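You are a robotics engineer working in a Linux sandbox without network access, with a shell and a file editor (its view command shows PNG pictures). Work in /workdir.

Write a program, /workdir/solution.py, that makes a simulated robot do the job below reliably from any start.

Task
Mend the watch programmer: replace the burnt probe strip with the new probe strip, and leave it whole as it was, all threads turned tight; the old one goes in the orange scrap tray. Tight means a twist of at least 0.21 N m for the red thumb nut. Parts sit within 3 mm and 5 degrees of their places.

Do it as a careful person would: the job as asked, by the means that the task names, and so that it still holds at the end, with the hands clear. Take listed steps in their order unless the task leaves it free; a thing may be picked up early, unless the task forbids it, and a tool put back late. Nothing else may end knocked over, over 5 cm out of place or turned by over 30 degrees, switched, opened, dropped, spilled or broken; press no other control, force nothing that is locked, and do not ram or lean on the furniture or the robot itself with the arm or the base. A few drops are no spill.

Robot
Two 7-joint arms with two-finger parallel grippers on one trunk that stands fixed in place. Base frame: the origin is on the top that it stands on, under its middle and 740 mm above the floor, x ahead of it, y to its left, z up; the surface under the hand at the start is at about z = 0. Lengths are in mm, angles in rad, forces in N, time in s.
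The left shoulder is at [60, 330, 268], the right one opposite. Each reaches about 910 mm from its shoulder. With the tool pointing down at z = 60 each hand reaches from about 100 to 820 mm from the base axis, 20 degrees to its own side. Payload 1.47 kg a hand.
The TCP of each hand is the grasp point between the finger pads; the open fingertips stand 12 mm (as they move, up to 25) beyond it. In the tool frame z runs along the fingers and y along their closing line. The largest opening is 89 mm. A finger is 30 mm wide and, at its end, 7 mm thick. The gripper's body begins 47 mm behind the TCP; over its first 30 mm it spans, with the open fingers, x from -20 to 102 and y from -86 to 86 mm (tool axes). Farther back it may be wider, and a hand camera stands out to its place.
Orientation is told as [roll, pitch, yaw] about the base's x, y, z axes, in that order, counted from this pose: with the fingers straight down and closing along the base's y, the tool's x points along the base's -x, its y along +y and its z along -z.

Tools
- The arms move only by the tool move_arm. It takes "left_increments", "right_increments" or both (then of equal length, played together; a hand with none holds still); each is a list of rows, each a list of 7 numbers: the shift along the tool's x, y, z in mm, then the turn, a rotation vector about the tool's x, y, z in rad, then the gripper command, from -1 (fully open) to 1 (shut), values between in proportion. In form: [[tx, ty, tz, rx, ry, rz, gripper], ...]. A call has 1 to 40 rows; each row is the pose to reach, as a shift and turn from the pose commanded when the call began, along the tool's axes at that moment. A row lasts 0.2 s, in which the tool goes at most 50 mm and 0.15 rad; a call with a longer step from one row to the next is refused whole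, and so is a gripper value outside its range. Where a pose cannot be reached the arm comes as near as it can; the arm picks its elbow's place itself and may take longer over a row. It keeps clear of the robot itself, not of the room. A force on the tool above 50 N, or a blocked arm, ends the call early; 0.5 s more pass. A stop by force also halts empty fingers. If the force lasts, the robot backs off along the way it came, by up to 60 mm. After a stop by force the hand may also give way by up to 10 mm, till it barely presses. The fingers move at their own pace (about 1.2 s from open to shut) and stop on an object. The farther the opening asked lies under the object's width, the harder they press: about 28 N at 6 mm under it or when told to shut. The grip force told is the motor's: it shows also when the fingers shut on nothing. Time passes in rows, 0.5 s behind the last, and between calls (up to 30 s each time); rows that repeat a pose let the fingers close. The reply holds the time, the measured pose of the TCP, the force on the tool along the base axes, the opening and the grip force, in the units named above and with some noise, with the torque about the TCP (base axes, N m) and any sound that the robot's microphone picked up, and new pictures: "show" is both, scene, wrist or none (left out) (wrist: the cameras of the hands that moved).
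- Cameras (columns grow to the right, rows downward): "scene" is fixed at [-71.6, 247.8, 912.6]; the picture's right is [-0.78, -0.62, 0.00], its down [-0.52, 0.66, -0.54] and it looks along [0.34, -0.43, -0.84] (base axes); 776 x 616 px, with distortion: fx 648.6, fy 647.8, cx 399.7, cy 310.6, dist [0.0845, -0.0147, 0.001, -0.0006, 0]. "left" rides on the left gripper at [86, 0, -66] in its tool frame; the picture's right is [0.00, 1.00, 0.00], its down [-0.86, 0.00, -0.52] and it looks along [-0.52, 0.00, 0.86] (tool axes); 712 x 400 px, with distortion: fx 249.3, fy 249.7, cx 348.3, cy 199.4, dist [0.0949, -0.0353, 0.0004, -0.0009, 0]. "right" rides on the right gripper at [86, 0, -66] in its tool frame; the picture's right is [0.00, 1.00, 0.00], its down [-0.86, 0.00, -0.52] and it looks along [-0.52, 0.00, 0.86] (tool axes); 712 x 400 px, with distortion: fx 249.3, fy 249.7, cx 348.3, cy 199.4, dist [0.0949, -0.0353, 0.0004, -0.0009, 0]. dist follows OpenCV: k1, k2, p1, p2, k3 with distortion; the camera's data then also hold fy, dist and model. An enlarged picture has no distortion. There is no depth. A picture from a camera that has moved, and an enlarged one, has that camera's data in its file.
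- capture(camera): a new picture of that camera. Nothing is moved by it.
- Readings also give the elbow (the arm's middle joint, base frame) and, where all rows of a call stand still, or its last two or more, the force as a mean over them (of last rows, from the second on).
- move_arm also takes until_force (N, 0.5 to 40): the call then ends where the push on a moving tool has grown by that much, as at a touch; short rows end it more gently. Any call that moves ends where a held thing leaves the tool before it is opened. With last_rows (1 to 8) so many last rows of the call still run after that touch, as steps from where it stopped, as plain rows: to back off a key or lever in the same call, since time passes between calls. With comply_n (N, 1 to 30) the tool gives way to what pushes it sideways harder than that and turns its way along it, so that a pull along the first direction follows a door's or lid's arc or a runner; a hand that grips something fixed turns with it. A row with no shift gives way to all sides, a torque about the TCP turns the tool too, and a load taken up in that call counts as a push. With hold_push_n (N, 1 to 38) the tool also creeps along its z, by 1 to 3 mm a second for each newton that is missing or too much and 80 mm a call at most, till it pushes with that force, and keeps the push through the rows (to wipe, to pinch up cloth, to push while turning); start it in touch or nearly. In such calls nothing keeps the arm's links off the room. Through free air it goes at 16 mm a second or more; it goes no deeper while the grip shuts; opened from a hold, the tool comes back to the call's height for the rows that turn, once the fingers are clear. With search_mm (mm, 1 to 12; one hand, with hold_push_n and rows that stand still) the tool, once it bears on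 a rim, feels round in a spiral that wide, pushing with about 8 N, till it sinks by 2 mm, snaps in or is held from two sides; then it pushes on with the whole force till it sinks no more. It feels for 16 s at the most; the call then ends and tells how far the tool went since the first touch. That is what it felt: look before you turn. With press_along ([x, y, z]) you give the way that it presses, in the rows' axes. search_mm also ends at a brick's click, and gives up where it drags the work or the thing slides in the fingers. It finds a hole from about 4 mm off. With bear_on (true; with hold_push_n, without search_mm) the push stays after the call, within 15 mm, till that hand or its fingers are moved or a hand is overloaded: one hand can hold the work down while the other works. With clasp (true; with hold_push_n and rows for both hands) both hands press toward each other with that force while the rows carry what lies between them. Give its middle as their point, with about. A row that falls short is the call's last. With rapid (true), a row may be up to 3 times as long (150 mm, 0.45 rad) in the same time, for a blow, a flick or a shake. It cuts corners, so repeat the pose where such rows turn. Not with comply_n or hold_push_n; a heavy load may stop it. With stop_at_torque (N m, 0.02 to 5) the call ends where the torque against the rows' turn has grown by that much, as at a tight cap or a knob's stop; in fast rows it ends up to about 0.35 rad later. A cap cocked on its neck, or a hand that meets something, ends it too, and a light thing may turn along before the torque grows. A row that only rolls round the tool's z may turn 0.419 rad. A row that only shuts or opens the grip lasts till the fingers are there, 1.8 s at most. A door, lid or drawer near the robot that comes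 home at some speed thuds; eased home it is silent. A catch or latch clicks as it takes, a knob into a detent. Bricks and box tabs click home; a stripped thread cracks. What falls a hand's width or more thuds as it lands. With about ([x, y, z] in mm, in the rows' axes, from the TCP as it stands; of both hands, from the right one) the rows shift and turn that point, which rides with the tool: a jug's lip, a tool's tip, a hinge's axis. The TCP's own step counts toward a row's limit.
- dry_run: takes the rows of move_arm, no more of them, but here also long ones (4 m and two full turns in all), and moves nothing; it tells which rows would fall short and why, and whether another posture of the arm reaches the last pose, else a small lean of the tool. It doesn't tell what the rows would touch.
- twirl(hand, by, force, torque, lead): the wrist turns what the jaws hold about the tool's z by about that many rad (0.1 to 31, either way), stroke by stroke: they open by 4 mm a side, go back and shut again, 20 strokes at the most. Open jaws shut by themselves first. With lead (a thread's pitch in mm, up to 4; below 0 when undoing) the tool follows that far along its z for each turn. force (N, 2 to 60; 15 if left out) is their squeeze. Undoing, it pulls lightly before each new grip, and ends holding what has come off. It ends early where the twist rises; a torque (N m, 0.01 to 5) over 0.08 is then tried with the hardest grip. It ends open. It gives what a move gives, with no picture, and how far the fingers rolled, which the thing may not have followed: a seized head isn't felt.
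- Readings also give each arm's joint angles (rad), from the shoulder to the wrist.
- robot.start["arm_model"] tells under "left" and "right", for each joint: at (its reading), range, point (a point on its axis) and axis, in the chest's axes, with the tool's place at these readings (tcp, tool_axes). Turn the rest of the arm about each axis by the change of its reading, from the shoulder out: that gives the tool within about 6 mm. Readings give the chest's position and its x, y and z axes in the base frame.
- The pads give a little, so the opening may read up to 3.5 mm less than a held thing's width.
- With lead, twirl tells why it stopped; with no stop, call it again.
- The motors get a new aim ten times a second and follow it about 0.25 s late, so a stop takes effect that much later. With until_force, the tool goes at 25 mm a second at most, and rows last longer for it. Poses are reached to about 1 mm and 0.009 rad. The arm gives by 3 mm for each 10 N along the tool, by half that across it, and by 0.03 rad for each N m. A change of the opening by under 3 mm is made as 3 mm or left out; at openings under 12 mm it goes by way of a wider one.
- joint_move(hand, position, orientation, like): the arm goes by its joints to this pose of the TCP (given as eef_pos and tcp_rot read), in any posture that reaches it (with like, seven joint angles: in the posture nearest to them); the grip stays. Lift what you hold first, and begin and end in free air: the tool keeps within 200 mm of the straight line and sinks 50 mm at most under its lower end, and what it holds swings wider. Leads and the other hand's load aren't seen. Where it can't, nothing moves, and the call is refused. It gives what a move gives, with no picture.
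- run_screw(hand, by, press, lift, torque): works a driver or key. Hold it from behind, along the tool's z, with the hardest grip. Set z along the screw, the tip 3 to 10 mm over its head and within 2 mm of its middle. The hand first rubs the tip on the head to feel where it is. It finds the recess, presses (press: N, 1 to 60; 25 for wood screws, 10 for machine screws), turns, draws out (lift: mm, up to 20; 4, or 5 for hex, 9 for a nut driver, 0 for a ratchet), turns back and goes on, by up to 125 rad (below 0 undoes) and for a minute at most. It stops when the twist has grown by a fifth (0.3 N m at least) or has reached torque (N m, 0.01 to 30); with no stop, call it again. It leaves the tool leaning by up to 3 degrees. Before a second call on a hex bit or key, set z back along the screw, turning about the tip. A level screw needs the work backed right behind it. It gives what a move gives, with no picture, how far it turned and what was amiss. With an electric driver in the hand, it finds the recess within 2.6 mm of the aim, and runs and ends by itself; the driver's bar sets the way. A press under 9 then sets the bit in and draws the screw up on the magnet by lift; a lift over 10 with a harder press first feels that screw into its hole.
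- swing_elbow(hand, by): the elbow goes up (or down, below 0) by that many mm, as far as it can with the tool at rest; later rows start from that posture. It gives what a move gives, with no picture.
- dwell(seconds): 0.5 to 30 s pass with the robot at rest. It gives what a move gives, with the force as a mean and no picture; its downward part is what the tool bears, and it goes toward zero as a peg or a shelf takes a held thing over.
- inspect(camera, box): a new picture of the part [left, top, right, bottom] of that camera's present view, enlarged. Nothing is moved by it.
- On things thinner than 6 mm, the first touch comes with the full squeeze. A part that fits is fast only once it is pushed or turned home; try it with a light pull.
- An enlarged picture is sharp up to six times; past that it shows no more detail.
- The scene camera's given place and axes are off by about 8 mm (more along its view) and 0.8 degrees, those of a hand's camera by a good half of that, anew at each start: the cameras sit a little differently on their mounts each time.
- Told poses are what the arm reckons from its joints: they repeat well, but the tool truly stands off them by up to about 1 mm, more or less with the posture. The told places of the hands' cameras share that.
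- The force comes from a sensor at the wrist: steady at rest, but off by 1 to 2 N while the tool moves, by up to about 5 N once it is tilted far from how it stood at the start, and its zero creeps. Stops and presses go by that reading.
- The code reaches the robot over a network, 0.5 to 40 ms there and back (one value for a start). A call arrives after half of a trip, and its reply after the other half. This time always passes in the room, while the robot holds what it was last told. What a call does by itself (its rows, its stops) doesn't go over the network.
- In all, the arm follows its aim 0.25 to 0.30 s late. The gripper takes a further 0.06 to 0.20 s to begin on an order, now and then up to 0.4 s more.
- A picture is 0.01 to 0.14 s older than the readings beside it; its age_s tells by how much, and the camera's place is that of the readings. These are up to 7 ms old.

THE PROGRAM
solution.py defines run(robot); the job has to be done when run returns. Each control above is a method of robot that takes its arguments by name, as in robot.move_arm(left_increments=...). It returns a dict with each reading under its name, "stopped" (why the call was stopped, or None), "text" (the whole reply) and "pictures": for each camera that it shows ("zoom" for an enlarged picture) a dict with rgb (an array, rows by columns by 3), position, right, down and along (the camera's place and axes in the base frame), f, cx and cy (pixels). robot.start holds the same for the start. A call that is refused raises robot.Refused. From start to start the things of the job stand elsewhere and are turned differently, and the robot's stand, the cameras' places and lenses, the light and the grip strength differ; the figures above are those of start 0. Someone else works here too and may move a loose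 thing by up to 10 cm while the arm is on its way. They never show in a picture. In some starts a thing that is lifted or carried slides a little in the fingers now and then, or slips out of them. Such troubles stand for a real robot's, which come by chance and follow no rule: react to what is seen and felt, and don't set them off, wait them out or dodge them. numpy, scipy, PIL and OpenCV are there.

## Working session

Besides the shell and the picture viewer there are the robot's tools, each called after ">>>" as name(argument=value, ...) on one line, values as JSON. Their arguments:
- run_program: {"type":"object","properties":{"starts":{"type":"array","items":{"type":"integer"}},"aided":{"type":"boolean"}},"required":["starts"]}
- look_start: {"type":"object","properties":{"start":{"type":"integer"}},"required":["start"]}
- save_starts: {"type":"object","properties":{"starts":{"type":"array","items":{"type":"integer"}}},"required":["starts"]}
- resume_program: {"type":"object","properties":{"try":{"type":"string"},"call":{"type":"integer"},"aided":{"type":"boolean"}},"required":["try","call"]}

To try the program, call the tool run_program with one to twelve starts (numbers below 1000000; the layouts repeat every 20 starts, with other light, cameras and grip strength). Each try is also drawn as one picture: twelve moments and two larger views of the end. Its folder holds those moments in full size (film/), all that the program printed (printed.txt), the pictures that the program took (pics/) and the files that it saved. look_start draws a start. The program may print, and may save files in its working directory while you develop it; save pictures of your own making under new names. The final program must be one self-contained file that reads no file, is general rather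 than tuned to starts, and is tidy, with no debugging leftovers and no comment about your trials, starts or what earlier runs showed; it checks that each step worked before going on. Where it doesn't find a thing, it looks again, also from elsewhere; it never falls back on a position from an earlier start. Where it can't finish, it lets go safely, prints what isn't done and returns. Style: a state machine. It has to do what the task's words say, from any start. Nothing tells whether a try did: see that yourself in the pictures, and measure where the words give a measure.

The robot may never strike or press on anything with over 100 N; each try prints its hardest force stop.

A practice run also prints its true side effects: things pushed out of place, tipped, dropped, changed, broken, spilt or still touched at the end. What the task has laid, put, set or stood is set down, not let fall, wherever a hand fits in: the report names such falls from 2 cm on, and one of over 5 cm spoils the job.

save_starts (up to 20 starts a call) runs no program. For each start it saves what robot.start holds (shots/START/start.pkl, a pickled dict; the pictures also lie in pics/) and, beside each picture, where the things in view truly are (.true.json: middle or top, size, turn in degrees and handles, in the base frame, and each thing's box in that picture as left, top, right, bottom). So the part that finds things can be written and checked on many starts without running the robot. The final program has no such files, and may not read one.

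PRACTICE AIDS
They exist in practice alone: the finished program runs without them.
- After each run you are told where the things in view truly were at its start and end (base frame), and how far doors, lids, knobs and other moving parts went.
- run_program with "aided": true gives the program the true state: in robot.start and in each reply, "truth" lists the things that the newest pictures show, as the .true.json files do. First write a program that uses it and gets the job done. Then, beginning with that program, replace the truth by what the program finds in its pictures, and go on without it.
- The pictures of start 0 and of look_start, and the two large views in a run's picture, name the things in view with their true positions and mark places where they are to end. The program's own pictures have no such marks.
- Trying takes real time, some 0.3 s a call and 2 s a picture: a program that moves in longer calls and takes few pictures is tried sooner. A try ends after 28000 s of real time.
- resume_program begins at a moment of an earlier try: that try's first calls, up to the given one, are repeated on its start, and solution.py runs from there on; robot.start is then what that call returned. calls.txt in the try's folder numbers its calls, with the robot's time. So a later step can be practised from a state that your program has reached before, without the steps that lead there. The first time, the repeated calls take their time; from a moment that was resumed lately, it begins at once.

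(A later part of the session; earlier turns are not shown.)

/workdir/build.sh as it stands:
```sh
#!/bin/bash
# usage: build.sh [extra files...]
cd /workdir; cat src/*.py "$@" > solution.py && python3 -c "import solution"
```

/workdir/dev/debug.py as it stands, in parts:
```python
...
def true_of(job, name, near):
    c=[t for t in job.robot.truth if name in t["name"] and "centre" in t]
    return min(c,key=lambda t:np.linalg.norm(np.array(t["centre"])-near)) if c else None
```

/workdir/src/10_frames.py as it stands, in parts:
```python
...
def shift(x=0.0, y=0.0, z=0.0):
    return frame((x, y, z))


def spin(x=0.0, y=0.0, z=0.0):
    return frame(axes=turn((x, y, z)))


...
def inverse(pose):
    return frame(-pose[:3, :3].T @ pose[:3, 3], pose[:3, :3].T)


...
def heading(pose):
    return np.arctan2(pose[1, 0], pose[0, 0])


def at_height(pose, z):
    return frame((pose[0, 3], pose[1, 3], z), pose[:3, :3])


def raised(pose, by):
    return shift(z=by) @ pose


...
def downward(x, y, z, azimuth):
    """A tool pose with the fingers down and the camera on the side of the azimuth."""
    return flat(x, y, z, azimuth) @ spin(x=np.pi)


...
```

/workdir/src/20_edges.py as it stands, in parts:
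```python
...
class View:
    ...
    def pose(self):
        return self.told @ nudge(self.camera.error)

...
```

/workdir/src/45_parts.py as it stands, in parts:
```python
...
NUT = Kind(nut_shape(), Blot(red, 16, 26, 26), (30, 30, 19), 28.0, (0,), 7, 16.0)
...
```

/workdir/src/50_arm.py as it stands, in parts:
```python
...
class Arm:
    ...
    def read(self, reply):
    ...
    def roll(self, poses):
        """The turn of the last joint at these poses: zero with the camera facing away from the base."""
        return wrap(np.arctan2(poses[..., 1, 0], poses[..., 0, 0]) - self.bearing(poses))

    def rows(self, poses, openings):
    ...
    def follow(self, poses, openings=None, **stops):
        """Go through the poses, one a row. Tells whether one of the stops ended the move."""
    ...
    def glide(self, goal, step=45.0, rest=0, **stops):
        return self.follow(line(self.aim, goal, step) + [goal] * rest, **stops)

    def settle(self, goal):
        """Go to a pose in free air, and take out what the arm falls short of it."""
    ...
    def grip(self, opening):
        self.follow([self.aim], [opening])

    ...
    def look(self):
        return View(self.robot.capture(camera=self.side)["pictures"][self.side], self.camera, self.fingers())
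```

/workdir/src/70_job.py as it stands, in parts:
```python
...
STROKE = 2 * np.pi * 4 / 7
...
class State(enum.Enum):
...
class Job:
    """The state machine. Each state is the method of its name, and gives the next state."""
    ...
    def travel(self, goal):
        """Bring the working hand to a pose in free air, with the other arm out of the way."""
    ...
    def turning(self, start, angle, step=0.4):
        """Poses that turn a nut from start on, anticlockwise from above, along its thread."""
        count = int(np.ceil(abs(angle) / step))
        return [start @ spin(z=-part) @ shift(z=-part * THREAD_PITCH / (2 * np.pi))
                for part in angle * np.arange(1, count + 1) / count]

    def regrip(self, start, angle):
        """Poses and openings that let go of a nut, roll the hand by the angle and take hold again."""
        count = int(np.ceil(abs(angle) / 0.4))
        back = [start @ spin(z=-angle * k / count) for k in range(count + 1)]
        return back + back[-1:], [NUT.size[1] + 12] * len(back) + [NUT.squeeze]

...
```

>>> resume_program(try="runs/014_start0", call=225, aided=true)

```text
start 0: the program ran to its end; ended at 547 s after 85 calls; force stops 0; side effects: pg nut is still touched; picture: runs/018_start0/film.png
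truly, at the start (base frame, mm): new probe strip middle [305.0, 151.0, 10.0], turned -171.0 degrees; nest plate middle [230.0, -105.0, 53.0], turned -90.0 degrees; clamp bar middle [230.0, -105.0, 75.0], turned -90.0 degrees; blue watch module middle [230.0, -30.0, 60.0], turned -90.0 degrees; blue watch module middle [230.0, -80.0, 60.0], turned -90.0 degrees; blue watch module middle [230.0, -130.0, 60.0], turned -90.0 degrees; blue watch module middle [230.0, -180.0, 60.0], turned -90.0 degrees; red thumb nut middle [230.0, 10.0, 93.0], turned -90.0 degrees; red thumb nut middle [230.0, -220.0, 93.0], turned -90.0 degrees; orange scrap tray top [280.0, -425.0, 4.0], turned -90.0 degrees; leaflet middle [497.0, -151.0, 133.0], turned -93.0 degrees; orange scrap tray middle [280.0, -425.0, 17.0], turned -90.0 degrees
truly, at the end (base frame, mm): nest plate middle [230.0, -105.0, 53.0], turned -90.0 degrees; clamp bar middle [230.0, -106.0, 75.0], turned -90.0 degrees; blue watch module middle [229.0, -30.0, 61.0], turned -90.0 degrees; blue watch module middle [229.0, -80.0, 61.0], turned -90.0 degrees; blue watch module middle [229.0, -130.0, 61.0], turned -90.0 degrees; blue watch module middle [230.0, -181.0, 61.0], turned -90.0 degrees; red thumb nut middle [229.0, 5.0, 108.0], turned 63.0 degrees; red thumb nut middle [338.0, 64.0, 10.0], turned -77.0 degrees; burnt probe strip middle [287.0, -418.0, 14.0], turned 94.0 degrees; orange scrap tray top [280.0, -425.0, 4.0], turned -90.0 degrees; leaflet middle [497.0, -151.0, 133.0], turned -93.0 degrees; orange scrap tray middle [280.0, -425.0, 17.0], turned -90.0 degrees
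234 over       tcp-dev [-0.56 -0.42 56.2 ] foot 112.2 true ([229.0, 9.0, 121.0], [111.0, 131.0], 1) F [-0.7 -0.2 -0.1] w 28.8
239 0,0 True   tcp-dev [ 0.44 -0.02 42.2 ] foot 98.2 true ([230.0, 9.0, 107.0], [97.0, 117.0], 1) F [-0.2  0.   0.5] w 28.8
245 7,0 True   tcp-dev [ 6.64 -0.52 42.7 ] foot 98.7 true ([236.0, 9.0, 108.0], [98.0, 117.0], 1) F [-0.7 -0.1  0.4] w 28.8
250 5,0 True   tcp-dev [ 4.94 -0.32 42.6 ] foot 98.6 true None F [-0.4 -0.3  0.4] w 28.8
255 3,0 True   tcp-dev [ 3.14 -0.92 42.7 ] foot 98.7 true None F [-0.6 -0.4  0.4] w 28.4
260 2,0 True   tcp-dev [ 1.44 -0.02 42.1 ] foot 98.1 true None F [-1.1 -0.3  0.3] w 28.4
265 1,0 True   tcp-dev [ 0.64 -0.22 42.4 ] foot 98.4 true None F [-0.9  0.2  0.2] w 28.4
270 -1,0 True  tcp-dev [-0.96  0.18 42.7 ] foot 98.7 true None F [-1.  -0.2  0.6] w 28.4
275 -2,0 True  tcp-dev [-1.06  0.38 42.6 ] foot 98.6 true None F [-0.7 -0.2  0.6] w 28.4
280 -3,0 True  tcp-dev [-2.86  0.68 42.6 ] foot 98.6 true None F [-0.7 -0.3  0.4] w 28.4
285 0,1 True   tcp-dev [ 0.94  0.98 36.  ] foot 92.0 true None F [-0.3  0.   0.6] w 28.4
290 0,2 True   tcp-dev [ 0.44  1.68 39.  ] foot 95.0 true None F [ 0.1 -1.5 -0.1] w 28.4
295 0,3 True   tcp-dev [ 0.44  3.08 42.9 ] foot 98.9 true None F [-0.8 -0.3  0.6] w 28.4
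300 0,-1 True  tcp-dev [ 0.24 -0.72 42.7 ] foot 98.7 true None F [-0.9 -0.2  0.8] w 28.4
305 0,-2 True  tcp-dev [ 0.24 -2.42 42.4 ] foot 98.4 true None F [-1.  -0.5  0.4] w 28.4
310 0,-3 True  tcp-dev [-0.06 -4.02 42.9 ] foot 98.9 true None F [-1.  -0.2  0.7] w 28.4
```

```bash
cd /workdir && cat > dev/x1.py <<'EOF'
RESUME=("014_start0", 225)
def prepare(job, state):
    arm = job.arm
    def rep(tag, look=False):
        t=None
        if look:
            v=arm.look()
            t=true_of(job,"nut",arm.pose[:3,3])
        print(f"{job.robot.n} {job.robot.clock:.0f}s {tag:10s} tcp-dev {(arm.pose[:3,3]-job.goal[:3,3]).round(2)} foot {arm.pose[2,3]-28:.1f} true {t and (t['centre'],t['foot_top_z'],t['tilt'],t['yaw'])} F {arm.force} T {arm.torque} w {arm.width}")
    kind=NUT
    tool = job.part.pose @ inverse(job.held)
    arm.opening = kind.opening
    arm.glide(raised(tool, 45))
    arm.settle(raised(tool, 22))
    arm.glide(tool, step=3.5, until_force=7)
    arm.grip(kind.squeeze)
    arm.glide(raised(arm.aim, 13), step=5, until_force=15)
    job.holding=True; job.part.place=None
    job.travel(raised(job.goal, 28) @ inverse(job.held)); rep("over", True)
    home = job.goal @ inverse(job.held)
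    for dx,dy,push in [(1,1,6),(0,0,6),(3,0,6),(-2,-1,8),(0,4,4),(0,-1,10)]:
        t=shift(dx,dy)@home
        arm.glide(raised(at_height(arm.aim, t[2,3]),20))
        arm.settle(raised(t,17))
        rep("before")
        r=job.robot.move_arm(**arm.rows([arm.aim]*3,[arm.opening]*3),hold_push_n=push,search_mm=5)
        arm.read(r); arm.aim=arm.pose
        print("   ",r["stopped"], [l for l in r["text"].split("\n") if not l.startswith(("left","right","chest","clock"))], [k for k in r if not k.startswith(("left","right"))])
        rep(f"{dx},{dy}", True)
        arm.follow([arm.aim]*3); rep("after")
    return State.END
EOF
./build.sh dev/debug.py dev/x1.py
```

```text
(no output)
```

>>> resume_program(try="runs/014_start0", call=225, aided=true)

```text
start 0: the program ran to its end; ended at 521 s after 48 calls; force stops 0; side effects: pg nut is still touched; picture: runs/019_start0/film.png
truly, at the start (base frame, mm): new probe strip middle [305.0, 151.0, 10.0], turned -171.0 degrees; nest plate middle [230.0, -105.0, 53.0], turned -90.0 degrees; clamp bar middle [230.0, -105.0, 75.0], turned -90.0 degrees; blue watch module middle [230.0, -30.0, 60.0], turned -90.0 degrees; blue watch module middle [230.0, -80.0, 60.0], turned -90.0 degrees; blue watch module middle [230.0, -130.0, 60.0], turned -90.0 degrees; blue watch module middle [230.0, -180.0, 60.0], turned -90.0 degrees; red thumb nut middle [230.0, 10.0, 93.0], turned -90.0 degrees; red thumb nut middle [230.0, -220.0, 93.0], turned -90.0 degrees; orange scrap tray top [280.0, -425.0, 4.0], turned -90.0 degrees; leaflet middle [497.0, -151.0, 133.0], turned -93.0 degrees; orange scrap tray middle [280.0, -425.0, 17.0], turned -90.0 degrees
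truly, at the end (base frame, mm): nest plate middle [230.0, -105.0, 53.0], turned -90.0 degrees; clamp bar middle [230.0, -106.0, 75.0], turned -90.0 degrees; blue watch module middle [229.0, -30.0, 61.0], turned -90.0 degrees; blue watch module middle [229.0, -80.0, 61.0], turned -90.0 degrees; blue watch module middle [229.0, -130.0, 61.0], turned -90.0 degrees; blue watch module middle [230.0, -181.0, 61.0], turned -90.0 degrees; red thumb nut middle [230.0, 10.0, 101.0], turned 63.0 degrees; red thumb nut middle [338.0, 64.0, 10.0], turned -77.0 degrees; burnt probe strip middle [287.0, -418.0, 14.0], turned 94.0 degrees; orange scrap tray top [280.0, -425.0, 4.0], turned -90.0 degrees; leaflet middle [497.0, -151.0, 133.0], turned -93.0 degrees
ommanded pose is now the measured one'] ['stopped', 'text', 'clock', 'the left tool went since the first touch', 'chest position', 'chest axes', 'stopped in row 3 (left hand)', 'truth', 'pictures']
259 499s -2,-1      tcp-dev [ 0.84  0.88 35.6 ] foot 91.6 true ([230.0, 10.0, 101.0], [91.0, 110.0], 0, 63.0) F [-1.68  0.18  6.71] T [ 0.04 -0.13  0.  ] w 28.4
260 500s after      tcp-dev [ 0.84  0.88 35.6 ] foot 91.6 true None F [-0.72 -0.7   0.43] T [ 0.06 -0.1   0.  ] w 28.4
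264 504s before     tcp-dev [-0.16  4.58 45.4 ] foot 101.4 true None F [-0.7 -0.2 -0.1] T [ 0.04 -0.09  0.  ] w 28.4
   !! 265 stopped in row 3 (left hand): it sank and bears again, or is held from two sides; the commanded pose is now the measured one
    stopped in row 3 (left hand): it sank and bears again, or is held from two sides; the commanded pose is now the measured one ['the left tool went since the first touch: [0.9, -2.7, -6.7]', 'stopped in row 3 (left hand): it sank and bears again, or is held from two sides; the commanded pose is now the measured one'] ['stopped', 'text', 'clock', 'the left tool went since the first touch', 'chest position', 'chest axes', 'stopped in row 3 (left hand)', 'truth', 'pictures']
266 510s 0,4        tcp-dev [ 0.84  1.08 35.4 ] foot 91.4 true ([230.0, 10.0, 101.0], [91.0, 110.0], 0, 63.0) F [-0.94  0.01  3.13] T [ 0.03 -0.09  0.  ] w 28.4
267 512s after      tcp-dev [ 0.84  1.08 35.4 ] foot 91.4 true None F [-0.42 -0.98  0.32] T [ 0.08 -0.14 -0.02] w 28.4
270 514s before     tcp-dev [ 0.14 -1.12 45.  ] foot 101.0 true None F [-0.8 -0.4  0.1] T [ 0.06 -0.11 -0.01] w 28.4
   !! 271 stopped in row 3 (left hand): it sank and bears again, or is held from two sides; the commanded pose is now the measured one
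    stopped in row 3 (left hand): it sank and bears again, or is held from two sides; the commanded pose is now the measured one ['the left tool went since the first touch: [-0.2, 2.9, -6.7]', 'stopped in row 3 (left hand): it sank and bears again, or is held from two sides; the commanded pose is now the measured one'] ['stopped', 'text', 'clock', 'the left tool went since the first touch', 'chest position', 'chest axes', 'stopped in row 3 (left hand)', 'truth', 'pictures']
272 520s 0,-1       tcp-dev [ 0.54  0.98 35.3 ] foot 91.3 true ([230.0, 10.0, 101.0], [91.0, 110.0], 0, 63.0) F [-1.2   0.06  6.97] T [ 0.06 -0.05  0.01] w 28.4
273 521s after      tcp-dev [ 0.54  0.98 35.3 ] foot 91.3 true None F [-0.42 -0.67  0.41] T [ 0.04 -0.03  0.04] w 28.0
```

```bash
cd /workdir && grep -v "!!" runs/019_start0/printed.txt | cut -c1-250 | head -20
```

```text
234 459s over       tcp-dev [-0.16 -0.42 56.4 ] foot 112.4 true ([229.0, 8.0, 121.0], [112.0, 131.0], 1, 65.0) F [-0.7 -0.3 -0.1] T [ 0.05 -0.1   0.  ] w 28.8
238 462s before     tcp-dev [ 0.94  0.78 45.1 ] foot 101.1 true None F [-0.6 -0.5 -0.1] T [ 0.07 -0.09  0.  ] w 28.8
    stopped in row 3 (left hand): it sank and bears again, or is held from two sides; the commanded pose is now the measured one ['the left tool went since the first touch: [-0.2, 0.1, -0.1]', 'stopped in row 3 (left hand): it sank and bears again, o
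240 470s 1,1        tcp-dev [ 0.74  1.08 35.9 ] foot 91.9 true ([230.0, 10.0, 101.0], [91.0, 110.0], 0, 64.0) F [-0.27  0.05  5.32] T [ 0.04 -0.08  0.  ] w 28.4
241 471s after      tcp-dev [ 0.74  1.08 36.  ] foot 92.0 true None F [-0.37 -0.38  0.47] T [ 0.06 -0.07  0.02] w 28.4
245 475s before     tcp-dev [ 0.44 -0.42 45.  ] foot 101.0 true None F [-0.6 -0.2  0.1] T [ 0.03 -0.09  0.  ] w 28.4
    stopped in row 3 (left hand): it sank and bears again, or is held from two sides; the commanded pose is now the measured one ['the left tool went since the first touch: [0.3, 1.1, -6.4]', 'stopped in row 3 (left hand): it sank and bears again, or
247 478s 0,0        tcp-dev [ 0.84  0.98 35.7 ] foot 91.7 true ([230.0, 10.0, 101.0], [91.0, 110.0], 0, 63.0) F [-0.36  0.9   4.2 ] T [ 0.01 -0.1   0.  ] w 28.4
248 479s after      tcp-dev [ 0.84  0.98 35.7 ] foot 91.7 true None F [-0.16 -0.45  0.59] T [ 0.02 -0.07  0.01] w 28.4
252 482s before     tcp-dev [ 3.74  0.28 45.3 ] foot 101.3 true None F [-0.7 -0.1  0. ] T [ 0.02 -0.1   0.  ] w 28.4
    stopped in row 3 (left hand): it sank and bears again, or is held from two sides; the commanded pose is now the measured one ['the left tool went since the first touch: [-3.6, 1.4, -6.7]', 'stopped in row 3 (left hand): it sank and bears again, o
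254 491s 3,0        tcp-dev [ 0.84  1.08 35.6 ] foot 91.6 true ([230.0, 10.0, 101.0], [91.0, 110.0], 0, 63.0) F [-0.78 -0.08  5.21] T [ 0.06 -0.13  0.03] w 28.4
255 492s after      tcp-dev [ 0.84  1.08 35.6 ] foot 91.6 true None F [-0.38 -1.07  0.27] T [ 0.07 -0.11  0.03] w 28.4
257 494s before     tcp-dev [-2.26 -1.12 45.3 ] foot 101.3 true None F [-0.5 -0.3  0. ] T [ 0.05 -0.07  0.  ] w 28.4
    stopped in row 3 (left hand): it sank and bears again, or is held from two sides; the commanded pose is now the measured one ['the left tool went since the first touch: [2.6, 2.8, -6.7]', 'stopped in row 3 (left hand): it sank and bears again, or
259 499s -2,-1      tcp-dev [ 0.84  0.88 35.6 ] foot 91.6 true ([230.0, 10.0, 101.0], [91.0, 110.0], 0, 63.0) F [-1.68  0.18  6.71] T [ 0.04 -0.13  0.  ] w 28.4
260 500s after      tcp-dev [ 0.84  0.88 35.6 ] foot 91.6 true None F [-0.72 -0.7   0.43] T [ 0.06 -0.1   0.  ] w 28.4
264 504s before     tcp-dev [-0.16  4.58 45.4 ] foot 101.4 true None F [-0.7 -0.2 -0.1] T [ 0.04 -0.09  0.  ] w 28.4
    stopped in row 3 (left hand): it sank and bears again, or is held from two sides; the commanded pose is now the measured one ['the left tool went since the first touch: [0.9, -2.7, -6.7]', 'stopped in row 3 (left hand): it sank and bears again, o
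266 510s 0,4        tcp-dev [ 0.84  1.08 35.4 ] foot 91.4 true ([230.0, 10.0, 101.0], [91.0, 110.0], 0, 63.0) F [-0.94  0.01  3.13] T [ 0.03 -0.09  0.  ] w 28.4
```

```bash
cd /workdir && cat > dev/x1.py <<'EOF'
RESUME=("014_start0", 225)
def prepare(job, state):
    arm = job.arm
    def rep(tag, look=False):
        t=None
        if look:
            v=arm.look()
            t=true_of(job,"nut",arm.pose[:3,3])
        print(f"{job.robot.n} {job.robot.clock:.0f}s {tag:8s} xy {(arm.pose[:2,3]-job.goal[:2,3]).round(1)} foot {arm.pose[2,3]-28:.1f} aim {arm.aim[2,3]-28:.1f} roll {arm.roll(arm.pose):.3f}/{arm.roll(arm.aim):.3f} {t and (t['foot_top_z'][0],t['tilt'],t['yaw']) or ''} F {arm.force.round(1)} T {arm.torque[2]} w {arm.width}")
    kind=NUT
    tool = job.part.pose @ inverse(job.held)
    arm.opening = kind.opening
    arm.glide(raised(tool, 45))
    arm.settle(raised(tool, 22))
    arm.glide(tool, step=3.5, until_force=7)
    arm.grip(kind.squeeze)
    arm.glide(raised(arm.aim, 13), step=5, until_force=15)
    job.holding=True; job.part.place=None
    job.travel(raised(job.goal, 28) @ inverse(job.held))
    home = job.goal @ inverse(job.held)
    arm.glide(raised(home,17), rest=1)
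    arm.follow([arm.aim]*3,hold_push_n=5,search_mm=5); rep("in", True)
    centre = downward(*arm.pose[:3,3], heading(arm.pose))
    arm.follow([raised(centre,-1.2)]*3); rep("push")
    for k in range(14):
        s=arm.follow(job.turning(arm.aim, -STROKE, 0.2), stop_at_torque=0.12); rep(f"turn {s}", k<3)
        if s: break
        if k<3:
            rest=arm.aim
            arm.follow([raised(rest,2)]*3); rep("pull2")
            arm.follow([raised(rest,3.5)]*3); rep("pull3.5")
            arm.follow([rest]*2)
        arm.follow(*job.regrip(arm.aim, STROKE)); rep("regrip")
    arm.follow([arm.aim]*3); rep("rest", True)
    for k in range(14):
        arm.follow(job.turning(arm.aim, -0.03)*3); rep("tight", k%3==2)
        if abs(arm.torque[2])>0.45: break
    arm.grip(NUT.opening); rep("open", True)
    return State.END
EOF
./build.sh dev/debug.py dev/x1.py
```

```text
(no output)
```

>>> resume_program(try="runs/014_start0", call=225, aided=true)

```text
start 0: the program ran to its end; ended at 631 s after 73 calls; force stops 0; side effects: none; picture: runs/020_start0/film.png
truly, at the start (base frame, mm): new probe strip middle [305.0, 151.0, 10.0], turned -171.0 degrees; nest plate middle [230.0, -105.0, 53.0], turned -90.0 degrees; clamp bar middle [230.0, -105.0, 75.0], turned -90.0 degrees; blue watch module middle [230.0, -30.0, 60.0], turned -90.0 degrees; blue watch module middle [230.0, -80.0, 60.0], turned -90.0 degrees; blue watch module middle [230.0, -130.0, 60.0], turned -90.0 degrees; blue watch module middle [230.0, -180.0, 60.0], turned -90.0 degrees; red thumb nut middle [230.0, 10.0, 93.0], turned -90.0 degrees; red thumb nut middle [230.0, -220.0, 93.0], turned -90.0 degrees; orange scrap tray top [280.0, -425.0, 4.0], turned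 -90.0 degrees; leaflet middle [497.0, -151.0, 133.0], turned -93.0 degrees; orange scrap tray middle [280.0, -425.0, 17.0], turned -90.0 degrees
truly, at the end (base frame, mm): nest plate middle [230.0, -105.0, 53.0], turned -90.0 degrees; clamp bar middle [229.0, -105.0, 83.0], turned -90.0 degrees; blue watch module middle [229.0, -31.0, 61.0], turned -90.0 degrees; blue watch module middle [229.0, -80.0, 61.0], turned -90.0 degrees; blue watch module middle [229.0, -130.0, 61.0], turned -90.0 degrees; blue watch module middle [230.0, -181.0, 61.0], turned -90.0 degrees; red thumb nut middle [230.0, 10.0, 91.0], turned 72.0 degrees; red thumb nut middle [338.0, 64.0, 10.0], turned -77.0 degrees; burnt probe strip middle [287.0, -418.0, 14.0], turned 94.0 degrees; orange scrap tray top [280.0, -425.0, 4.0], turned -90.0 degrees; leaflet middle [497.0, -151.0, 133.0], turned -93.0 degrees; orange scrap tray middle [280.0, -425.0, 17.0], turned -90.0 degrees
] T -0.01 w 30.0
271 587s regrip   xy [0.3 0.8] foot 81.9 aim 82.1 roll 1.774/1.770  F [ 1.1 -3.   0.4] T -0.02 w 29.6
272 592s turn False xy [-0.5  0.4] foot 81.4 aim 81.4 roll -1.821/-1.821  F [-0.8 -0.3  0.4] T 0.02 w 29.6
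273 597s regrip   xy [0.  0.7] foot 81.7 aim 81.4 roll 1.768/1.770  F [ 1.5 -3.4  0.5] T 0.01 w 29.6
274 602s turn False xy [-0.5  0.4] foot 80.9 aim 80.7 roll -1.818/-1.821  F [-0.7 -0.6  0.7] T 0.02 w 29.6
275 607s regrip   xy [0.  0.6] foot 80.6 aim 80.7 roll 1.771/1.770  F [-0.9 -0.7  0.5] T 0.0 w 30.0
   !! 276 stopped in row 16 (left hand): the torque grew by the amount asked; the commanded pose is now the measured one
276 612s turn True xy [0.1 0.5] foot 80.3 aim 80.3 roll -1.298/-1.298  F [-0.4 -1.7  0.4] T -0.04 w 30.0
278 614s rest     xy [0.1 0.5] foot 80.3 aim 80.3 roll -1.291/-1.298 (82.0, 0, 96.0) F [-0.8 -0.9  0.8] T -0.04 w 30.0
279 615s tight    xy [0.1 0.5] foot 80.3 aim 80.3 roll -1.319/-1.328  F [-0.9 -0.8  0.5] T 0.02 w 30.0
280 616s tight    xy [0.1 0.5] foot 80.3 aim 80.3 roll -1.349/-1.358  F [-0.9 -0.6  0.6] T 0.03 w 30.0
282 617s tight    xy [0.1 0.5] foot 80.3 aim 80.3 roll -1.382/-1.388 (82.0, 0, 91.0) F [-0.9 -0.6  0.6] T 0.03 w 30.0
283 618s tight    xy [0.1 0.6] foot 80.3 aim 80.3 roll -1.408/-1.418  F [-0.8 -0.6  0.6] T 0.03 w 30.0
284 619s tight    xy [0.1 0.6] foot 80.3 aim 80.3 roll -1.441/-1.448  F [-0.9 -0.6  0.6] T 0.01 w 30.0
286 620s tight    xy [0.1 0.6] foot 80.3 aim 80.3 roll -1.469/-1.478 (81.0, 0, 86.0) F [-0.8 -0.4  0.6] T 0.03 w 30.0
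287 622s tight    xy [0.1 0.6] foot 80.3 aim 80.3 roll -1.499/-1.508  F [-0.9 -0.6  0.5] T 0.03 w 30.0
288 623s tight    xy [0.1 0.6] foot 80.3 aim 80.3 roll -1.528/-1.538  F [-0.9 -0.6  0.6] T 0.02 w 30.0
290 624s tight    xy [0.1 0.6] foot 80.3 aim 80.2 roll -1.557/-1.568 (81.0, 0, 81.0) F [-1.  -0.6  0.4] T 0.03 w 30.0
291 625s tight    xy [0.1 0.6] foot 80.2 aim 80.2 roll -1.590/-1.598  F [-1.  -0.5  0.4] T 0.03 w 30.0
292 626s tight    xy [0.1 0.6] foot 80.2 aim 80.2 roll -1.619/-1.628  F [-1.  -0.5  0.5] T 0.02 w 30.0
294 628s tight    xy [0.1 0.6] foot 80.2 aim 80.2 roll -1.652/-1.658 (81.0, 0, 76.0) F [-1.  -0.6  0.6] T 0.03 w 30.0
295 629s tight    xy [0.1 0.6] foot 80.2 aim 80.2 roll -1.679/-1.688  F [-1.  -0.5  0.6] T 0.01 w 30.0
296 630s tight    xy [0.1 0.6] foot 80.2 aim 80.2 roll -1.712/-1.718  F [-0.8 -0.5  0.4] T 0.01 w 30.0
298 631s open     xy [0.1 0.6] foot 80.2 aim 80.2 roll -1.712/-1.718 (81.0, 0, 72.0) F [-0.8 -0.6  0.3] T -0.01 w 51.6
```

```bash
cd /workdir && cut -c1-200 $(ls -d runs/* | tail -1)/printed.txt | head -32
```

```text
   !! 235 stopped in row 3 (left hand): it sank and bears again, or is held from two sides; the commanded pose is now the measured one
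236 473s in       xy [-0.2  1. ] foot 91.2 aim 91.2 roll 1.770/1.770 (91.0, 0, 64.0) F [-0.4 -0.8  4.4] T -0.01 w 28.4
237 474s push     xy [-0.1  0.9] foot 91.2 aim 90.0 roll 1.770/1.770  F [-0.9  0.3  3. ] T -0.01 w 28.4
239 480s turn False xy [-0.2  0.5] foot 90.3 aim 89.3 roll -1.824/-1.821 (91.0, 0, -142.0) F [-0.2 -0.3  3.5] T 0.03 w 28.4
240 481s pull2    xy [-0.2  0.5] foot 90.4 aim 91.3 roll -1.823/-1.821  F [ 1.  -2.4 -1.4] T 0.0 w 28.4
241 482s pull3.5  xy [-0.2  0.5] foot 90.4 aim 92.8 roll -1.823/-1.821  F [ 1.8 -3.6 -4. ] T 0.01 w 28.4
243 488s regrip   xy [0.1 0.8] foot 89.6 aim 89.3 roll 1.772/1.770  F [ 1.6 -3.2  0.1] T 0.0 w 30.4
245 492s turn False xy [-0.1  0.5] foot 88.6 aim 88.6 roll -1.824/-1.821 (90.0, 0, 12.0) F [ 0.  -0.6  0.4] T 0.02 w 30.4
246 493s pull2    xy [-0.1  0.5] foot 88.7 aim 90.6 roll -1.822/-1.821  F [ 1.  -2.6 -4.6] T -0.02 w 30.4
247 494s pull3.5  xy [-0.1  0.6] foot 88.7 aim 92.1 roll -1.822/-1.821  F [ 1.8 -3.8 -7.2] T -0.02 w 30.4
249 500s regrip   xy [0.1 0.7] foot 88.7 aim 88.6 roll 1.773/1.770  F [ 2.2 -4.3  0.1] T -0.03 w 28.8
251 505s turn False xy [0.1 0.4] foot 87.8 aim 87.9 roll -1.828/-1.821 (89.0, 0, 168.0) F [ 1.7 -3.1  0.1] T 0.03 w 28.4
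252 506s pull2    xy [0.  0.4] foot 87.9 aim 89.9 roll -1.828/-1.821  F [ 3.1 -5.1 -4.1] T -0.02 w 28.4
253 507s pull3.5  xy [0.1 0.4] foot 87.9 aim 91.4 roll -1.828/-1.821  F [ 4.  -6.5 -6.6] T -0.02 w 28.4
255 513s regrip   xy [0.1 0.8] foot 88.6 aim 87.9 roll 1.770/1.770  F [ 0.6 -2.5  1.7] T -0.01 w 30.0
256 518s turn False xy [-0.3  0.2] foot 87.9 aim 87.1 roll -1.822/-1.821  F [-0.3 -0.2  3.6] T 0.03 w 30.0
257 522s regrip   xy [0.3 0.7] foot 87.2 aim 87.1 roll 1.772/1.770  F [ 1.6 -2.9  0.3] T 0.02 w 29.6
258 526s turn False xy [-0.5  0.3] foot 86.5 aim 86.4 roll -1.820/-1.821  F [-2.1 -3.   0.1] T 0.03 w 29.6
259 531s regrip   xy [0.  0.6] foot 87.3 aim 86.4 roll 1.771/1.770  F [ 1.  -2.5  1.9] T 0.02 w 29.6
260 535s turn False xy [-0.2  0.4] foot 86.5 aim 85.7 roll -1.821/-1.821  F [-0.4 -0.3  3.6] T 0.03 w 29.6
261 539s regrip   xy [0.1 0.7] foot 86.0 aim 85.7 roll 1.770/1.770  F [ 1.4 -2.9  0.3] T 0.0 w 30.0
262 544s turn False xy [-0.2  0.6] foot 85.1 aim 85.0 roll -1.824/-1.821  F [-0.7 -0.3  0.8] T 0.02 w 30.0
263 549s regrip   xy [0.3 1.1] foot 85.2 aim 85.0 roll 1.771/1.770  F [ 1.5 -3.2  0.3] T -0.02 w 28.4
264 554s turn False xy [-0.3  0.2] foot 84.5 aim 84.3 roll -1.821/-1.821  F [-2.2 -3.   0.6] T 0.03 w 28.4
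265 559s regrip   xy [0.  0.3] foot 84.4 aim 84.3 roll 1.771/1.770  F [-1.6  1.2  1.2] T 0.0 w 30.4
266 563s turn False xy [0.2 0.5] foot 83.3 aim 83.6 roll -1.824/-1.821  F [ 1.2 -2.9  0.4] T 0.03 w 30.4
267 568s regrip   xy [-0.2  0.3] foot 83.6 aim 83.6 roll 1.774/1.770  F [ 1.1 -2.9  0.5] T -0.02 w 28.8
268 572s turn False xy [0.4 0.6] foot 82.8 aim 82.9 roll -1.825/-1.821  F [ 1.5 -2.7  0.3] T 0.03 w 28.4
269 577s regrip   xy [0.1 0.6] foot 83.0 aim 82.9 roll 1.766/1.770  F [ 1.2 -3.2  0.3] T -0.01 w 30.0
270 582s turn False xy [-0.1  0.5] foot 82.2 aim 82.1 roll -1.819/-1.821  F [-0.6 -1.   0.5] T -0.01 w 30.0
271 587s regrip   xy [0.3 0.8] foot 81.9 aim 82.1 roll 1.774/1.770  F [ 1.1 -3.   0.4] T -0.02 w 29.6
272 592s turn False xy [-0.5  0.4] foot 81.4 aim 81.4 roll -1.821/-1.821  F [-0.8 -0.3  0.4] T 0.02 w 29.6
```

```bash
cd /workdir && ls runs/020_start0/pics | tail -4; ls runs/020_start0/film | tail -5; python3 - <<'EOF'
import cv2,glob
f=sorted(glob.glob('/workdir/runs/020_start0/pics/*.png'))
a=cv2.imread(f[-1]); b=cv2.imread(f[1])
g=sorted(glob.glob('/workdir/runs/020_start0/film/*'))
print(g)
import numpy as np
cv2.imwrite('/workdir/m0.png', np.vstack([cv2.resize(x,None,fx=1.6,fy=1.6) for x in (b,a)]))
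EOF
```

```text
342_left.json
342_left.png
346_left.json
346_left.png
07_559s.png
08_592s.png
09_624s.png
10_624s.png
11_631s.png
['/workdir/runs/020_start0/film/00_445s.png', '/workdir/runs/020_start0/film/01_473s.png', '/workdir/runs/020_start0/film/02_473s.png', '/workdir/runs/020_start0/film/03_500s.png', '/workdir/runs/020_start0/film/04_531s.png', '/workdir/runs/020_start0/film/05_531s.png', '/workdir/runs/020_start0/film/06_559s.png', '/workdir/runs/020_start0/film/07_559s.png', '/workdir/runs/020_start0/film/08_592s.png', '/workdir/runs/020_start0/film/09_624s.png', '/workdir/runs/020_start0/film/10_624s.png', '/workdir/runs/020_start0/film/11_631s.png']
```

View /workdir/m0.png

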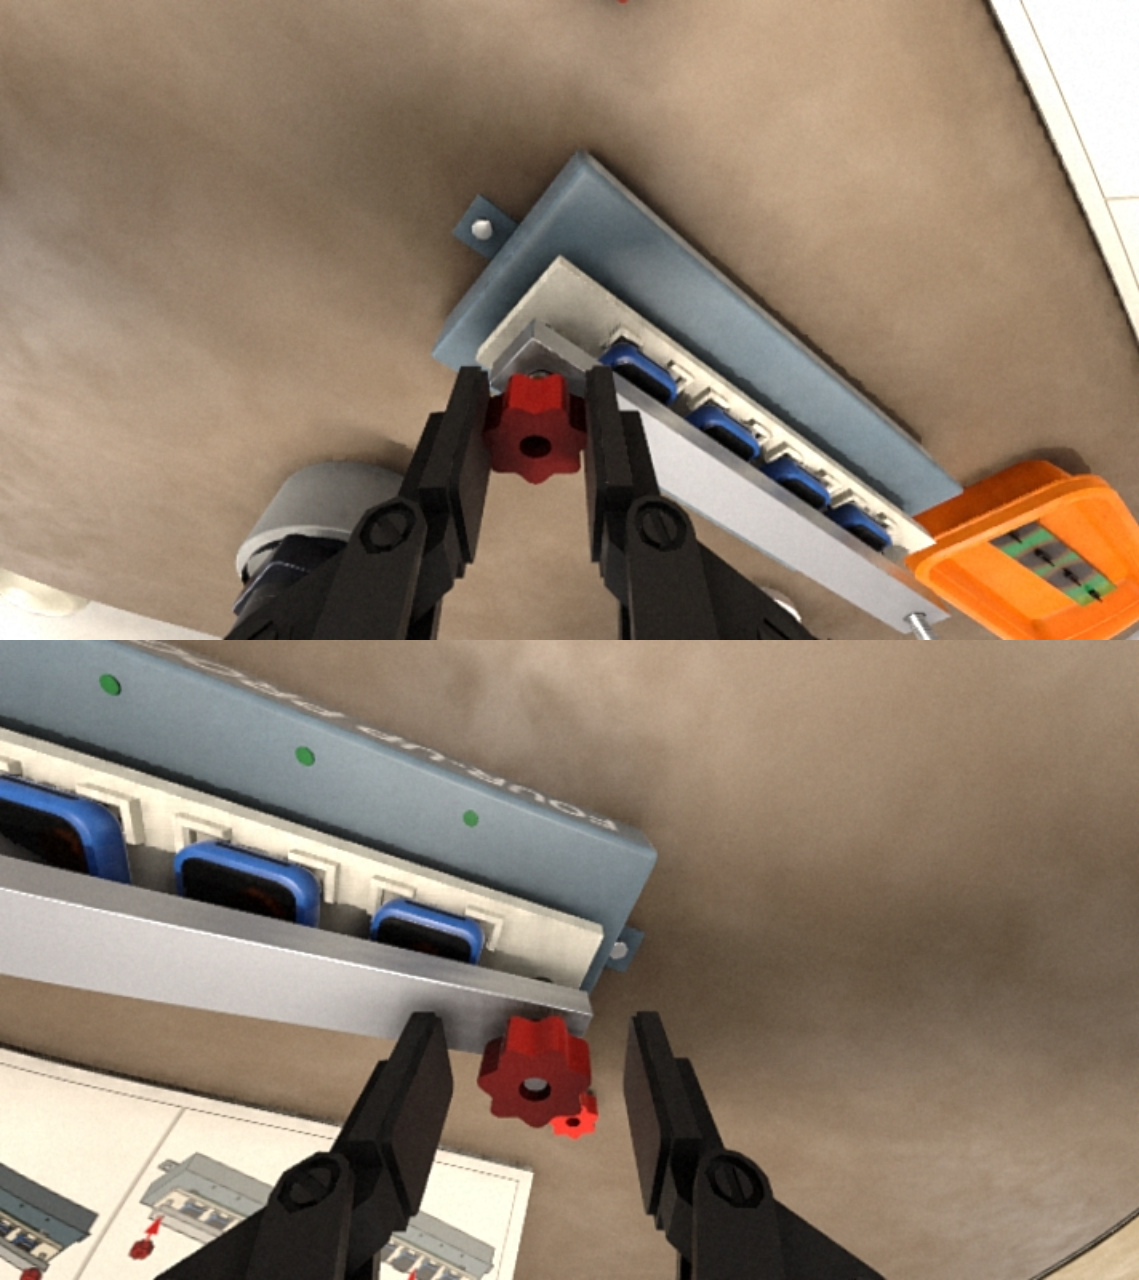

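```bash
cd /workdir && cat > dev/x1.py <<'EOF'
RESUME=("014_start0", 225)
def rep(job, tag, look=False):
    arm=job.arm
    t=None
    if look:
        v=arm.look()
        t=true_of(job,"nut",arm.pose[:3,3]); b=true_of(job,"bar",arm.pose[:3,3])
    print(f"{job.robot.n} {job.robot.clock:.0f}s {tag:8s} foot {arm.pose[2,3]-28:.1f} roll {arm.roll(arm.pose):.3f}/{arm.roll(arm.aim):.3f} {t and (t['foot_top_z'][0],t['yaw'], b and b['foot_top_z']) or ''} F {arm.force.round(1)} T {arm.torque[2]} w {arm.width}")
def lower(job):
    arm=job.arm
    arm.glide(raised(job.goal @ inverse(job.held),17), rest=1)
    arm.follow([arm.aim]*3,hold_push_n=5,search_mm=5); rep(job,"in", True)
    centre = downward(*arm.pose[:3,3], heading(arm.pose))
    arm.follow([raised(centre,-1.2)]*2)
    arm.follow(job.turning(arm.aim, -STROKE, 0.3)); rep(job,"first",True)
    arm.aim0=arm.aim
    arm.follow([raised(arm.aim,1.2)])
    for k in range(9):
        poses, openings = job.regrip(arm.aim, STROKE)
        turns = job.turning(poses[-1], -STROKE)
        arm.follow(poses + turns, openings + [NUT.squeeze] * len(turns))
    rep(job,"run",True)
    job.spot = getattr(job,"spot",{}); job.spot[job.part]=(arm, arm.aim @ spin(z=-STROKE))
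    return State.RELEASE
Job.lower=lower
STOP=lambda job,state: state is State.WITHDRAW
EOF
./build.sh dev/debug.py dev/x1.py
```

```text
(no output)
```

>>> resume_program(try="runs/014_start0", call=225, aided=true)

```text
start 0: the program ran to its end; ended at 486 s after 18 calls; force stops 1, the hardest at 61 N; side effects: pg bar is still touched; picture: runs/021_start0/film.png
truly, at the start (base frame, mm): new probe strip middle [305.0, 151.0, 10.0], turned -171.0 degrees; nest plate middle [230.0, -105.0, 53.0], turned -90.0 degrees; clamp bar middle [230.0, -105.0, 75.0], turned -90.0 degrees; blue watch module middle [230.0, -30.0, 60.0], turned -90.0 degrees; blue watch module middle [230.0, -80.0, 60.0], turned -90.0 degrees; blue watch module middle [230.0, -130.0, 60.0], turned -90.0 degrees; blue watch module middle [230.0, -180.0, 60.0], turned -90.0 degrees; red thumb nut middle [230.0, 10.0, 93.0], turned -90.0 degrees; red thumb nut middle [230.0, -220.0, 93.0], turned -90.0 degrees; orange scrap tray top [280.0, -425.0, 4.0], turned -90.0 degrees; leaflet middle [497.0, -151.0, 133.0], turned -93.0 degrees; orange scrap tray middle [280.0, -425.0, 17.0], turned -90.0 degrees
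truly, at the end (base frame, mm): nest plate middle [230.0, -104.0, 53.0], turned -90.0 degrees; clamp bar middle [231.0, -104.0, 75.0], turned -90.0 degrees; blue watch module middle [230.0, -29.0, 61.0], turned -90.0 degrees; blue watch module middle [230.0, -79.0, 61.0], turned -90.0 degrees; blue watch module middle [230.0, -130.0, 61.0], turned -90.0 degrees; blue watch module middle [230.0, -180.0, 61.0], turned -90.0 degrees; red thumb nut middle [230.0, 10.0, 100.0], turned -143.0 degrees; red thumb nut middle [338.0, 64.0, 10.0], turned -77.0 degrees; burnt probe strip middle [287.0, -418.0, 14.0], turned 94.0 degrees; orange scrap tray top [280.0, -425.0, 4.0], turned -90.0 degrees; leaflet middle [497.0, -151.0, 133.0], turned -93.0 degrees; orange scrap tray middle [280.0, -425.0, 17.0], turned -90.0 degrees
[225 0s] GRASP  
[232 453s] CARRY  
   fit 0.98 [-0.7  1.1 -0.2] [-2  1 -2] at [230.2   8.  111.5]
[235 459s] LOWER  
238 478s in       foot 91.1 roll 1.777/1.762 (91.0, 64.0, [66.0, 84.0]) F [-0.6 -0.7  4.4] T -0.01 w 28.4
241 482s first    foot 82.4 roll -1.802/-1.813 (91.0, -143.0, [66.0, 84.0]) F [-1.7  6.5 14.9] T 0.03 w 27.6
   !! 243 stopped in row 10 (left hand): the force on the tool passed its limit at 61 N (the readings are from after the stop); the commanded pose is now the me
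Setback in LOWER: stopped in row 10 (left hand): the force on the tool passed its limit at 61 N (the readings are from after the stop); the commanded pose is now the measured one
[243 486s] RECOVER  
[243 486s] WITHDRAW
```

```bash
cd /workdir && cat > dev/x1.py <<'EOF'
RESUME=("014_start0", 225)
def rep(job, tag, look=False):
    arm=job.arm
    t=None
    if look:
        v=arm.look()
        t=true_of(job,"nut",arm.pose[:3,3]); b=true_of(job,"bar",arm.pose[:3,3])
    print(f"{job.robot.n} {job.robot.clock:.0f}s {tag:8s} xy {(arm.pose[:2,3]-job.goal[:2,3]).round(1)} foot {arm.pose[2,3]-28:.1f} roll {arm.roll(arm.pose):.3f}/{arm.roll(arm.aim):.3f} {t and (t['foot_top_z'][0],t['yaw'], b and b['foot_top_z']) or ''} F {arm.force.round(1)} T {arm.torque[2]} w {arm.width}")
def search(job, **kw):
    arm=job.arm
    r=job.robot.move_arm(**arm.rows([arm.aim]*3,[arm.opening]*3),**kw)
    arm.read(r); arm.aim=arm.pose
    print("   ",r["stopped"], [l for l in r["text"].split("\n") if not l.startswith(("left","right","chest","clock"))])
    rep(job,"searched")
    arm.follow([arm.aim]*3); rep(job,"after")
    arm.follow([raised(arm.aim,1)]*3); rep(job,"up1")
def lower(job):
    arm=job.arm
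    home=job.goal @ inverse(job.held)
    arm.glide(raised(home,17), rest=1)
    search(job,hold_push_n=5,search_mm=5)
    search(job,hold_push_n=5,search_mm=5)
    search(job,hold_push_n=4)
    arm.glide(raised(arm.aim,12), step=3)
    arm.glide(shift(7,0)@raised(home,17), rest=1)
    search(job,hold_push_n=5,search_mm=2)
    return State.END
Job.lower=lower
EOF
./build.sh dev/debug.py dev/x1.py
```

```text
(no output)
```

>>> resume_program(try="runs/014_start0", call=225, aided=true)

```text
start 0: the program ran to its end; ended at 498 s after 25 calls; force stops 0; side effects: pg nut is still touched; picture: runs/022_start0/film.png
truly, at the start (base frame, mm): new probe strip middle [305.0, 151.0, 10.0], turned -171.0 degrees; nest plate middle [230.0, -105.0, 53.0], turned -90.0 degrees; clamp bar middle [230.0, -105.0, 75.0], turned -90.0 degrees; blue watch module middle [230.0, -30.0, 60.0], turned -90.0 degrees; blue watch module middle [230.0, -80.0, 60.0], turned -90.0 degrees; blue watch module middle [230.0, -130.0, 60.0], turned -90.0 degrees; blue watch module middle [230.0, -180.0, 60.0], turned -90.0 degrees; red thumb nut middle [230.0, 10.0, 93.0], turned -90.0 degrees; red thumb nut middle [230.0, -220.0, 93.0], turned -90.0 degrees; orange scrap tray top [280.0, -425.0, 4.0], turned -90.0 degrees; leaflet middle [497.0, -151.0, 133.0], turned -93.0 degrees; orange scrap tray middle [280.0, -425.0, 17.0], turned -90.0 degrees
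truly, at the end (base frame, mm): nest plate middle [230.0, -105.0, 53.0], turned -90.0 degrees; clamp bar middle [230.0, -106.0, 75.0], turned -90.0 degrees; blue watch module middle [229.0, -30.0, 61.0], turned -90.0 degrees; blue watch module middle [229.0, -80.0, 61.0], turned -90.0 degrees; blue watch module middle [229.0, -130.0, 61.0], turned -90.0 degrees; blue watch module middle [230.0, -181.0, 61.0], turned -90.0 degrees; red thumb nut middle [237.0, 9.0, 108.0], turned 63.0 degrees; red thumb nut middle [338.0, 64.0, 10.0], turned -77.0 degrees; burnt probe strip middle [287.0, -418.0, 14.0], turned 94.0 degrees; orange scrap tray top [280.0, -425.0, 4.0], turned -90.0 degrees; leaflet middle [497.0, -151.0, 133.0], turned -93.0 degrees
[225 0s] GRASP  
[232 453s] CARRY  
   fit 0.98 [-0.7  1.1 -0.2] [-2  1 -2] at [230.2   8.  111.5]
[235 459s] LOWER  
   !! 237 stopped in row 3 (left hand): it sank and bears again, or is held from two sides; the commanded pose is now the measured one
    stopped in row 3 (left hand): it sank and bears again, or is held from two sides; the commanded pose is now the measured one ['the left tool went since the first touch: [-0.2, -0.6, -6.0]', 'stopped in row 3 (left hand): it sank and bears again, or is held from two sides; the commanded pose is now the measured one']
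237 463s searched xy [0.  0.5] foot 91.4 roll 1.762/1.762  F [-1.  -0.6  2.8] T 0.03 w 28.8
238 464s after    xy [0.  0.5] foot 91.4 roll 1.762/1.762  F [-0.6 -0.5  0.6] T 0.03 w 28.8
239 465s up1      xy [0.1 0.5] foot 92.4 roll 1.761/1.762  F [-0.2 -0.9 -2. ] T 0.0 w 28.8
   !! 240 stopped in row 3 (left hand): it sank and bears again, or is held from two sides; the commanded pose is now the measured one
    stopped in row 3 (left hand): it sank and bears again, or is held from two sides; the commanded pose is now the measured one ['the left tool went since the first touch: [-0.8, 0.6, 0.0]', 'stopped in row 3 (left hand): it sank and bears again, or is held from two sides; the commanded pose is now the measured one']
240 471s searched xy [-0.4  0.8] foot 91.5 roll 1.761/1.761  F [-0.4  0.8  5. ] T -0.01 w 28.4
241 472s after    xy [-0.2  1. ] foot 91.4 roll 1.763/1.761  F [-0.5 -0.6  0.4] T 0.0 w 28.4
242 473s up1      xy [-0.3  0.9] foot 92.2 roll 1.763/1.761  F [-0.4 -0.6 -0. ] T 0.0 w 28.4
    None []
243 474s searched xy [0.1 0.6] foot 91.4 roll 1.762/1.762  F [-1.1  0.3  3.4] T 0.0 w 28.4
244 475s after    xy [0.1 0.6] foot 91.4 roll 1.762/1.762  F [-1.3  0.6  5. ] T 0.0 w 28.4
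245 476s up1      xy [-0.2  0.9] foot 91.4 roll 1.763/1.762  F [-0.4 -0.4  2.9] T 0.0 w 28.4
    None ['the left tool went since the first touch: [0.9, -1.7, 0.0]']
248 496s searched xy [ 7.  -0.8] foot 98.0 roll 1.730/1.730  F [-0.9 -0.2  4.9] T 0.0 w 28.4
249 497s after    xy [ 6.9 -0.9] foot 98.0 roll 1.730/1.730  F [0.2 0.4 3.1] T 0.0 w 28.4
250 498s up1      xy [ 6.8 -0.8] foot 98.0 roll 1.744/1.730  F [-0.8 -0.1  0.9] T 0.0 w 28.4
```

```bash
cd /workdir && cat > dev/x1.py <<'EOF'
RESUME=("014_start0", 225)
def rep(job, tag, look=False):
    arm=job.arm
    t=None
    if look:
        v=arm.look()
        t=true_of(job,"nut",arm.pose[:3,3]); b=true_of(job,"bar",arm.pose[:3,3])
    print(f"{job.robot.n} {job.robot.clock:.0f}s {tag:8s} foot {arm.pose[2,3]-28:.1f} roll {arm.roll(arm.pose):.3f}/{arm.roll(arm.aim):.3f} {t and (t['foot_top_z'][0],t['yaw'], b and b['foot_top_z']) or ''} F {arm.force.round(1)} T {arm.torque[2]} w {arm.width}")
def lower(job):
    arm=job.arm
    home=job.goal @ inverse(job.held)
    arm.settle(raised(home,17.5))
    arm.glide(raised(home,5),step=1,until_force=3); rep(job,"down")
    if arm.pose[2,3]>home[2,3]+9.5:
        arm.follow([arm.aim]*3,hold_push_n=5,search_mm=5); rep(job,"in", True)
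        arm.aim=arm.pose
    centre = downward(*arm.pose[:3,3], heading(arm.pose))
    arm.follow([raised(centre,-1.2)]*2)
    arm.follow(job.turning(arm.aim, -STROKE, 0.3)); rep(job,"first",True)
    arm.follow([raised(arm.aim,1.2)])
    for k in range(9):
        poses, openings = job.regrip(arm.aim, STROKE)
        turns = job.turning(poses[-1], -STROKE)
        arm.follow(poses + turns, openings + [NUT.squeeze] * len(turns))
    rep(job,"run",True)
    job.spot = getattr(job,"spot",{}); job.spot[job.part]=(arm, arm.aim @ spin(z=-STROKE))
    return State.RELEASE
Job.lower=lower
STOP=lambda job,state: state is State.WITHDRAW
EOF
./build.sh dev/debug.py dev/x1.py
```

```text
(no output)
```

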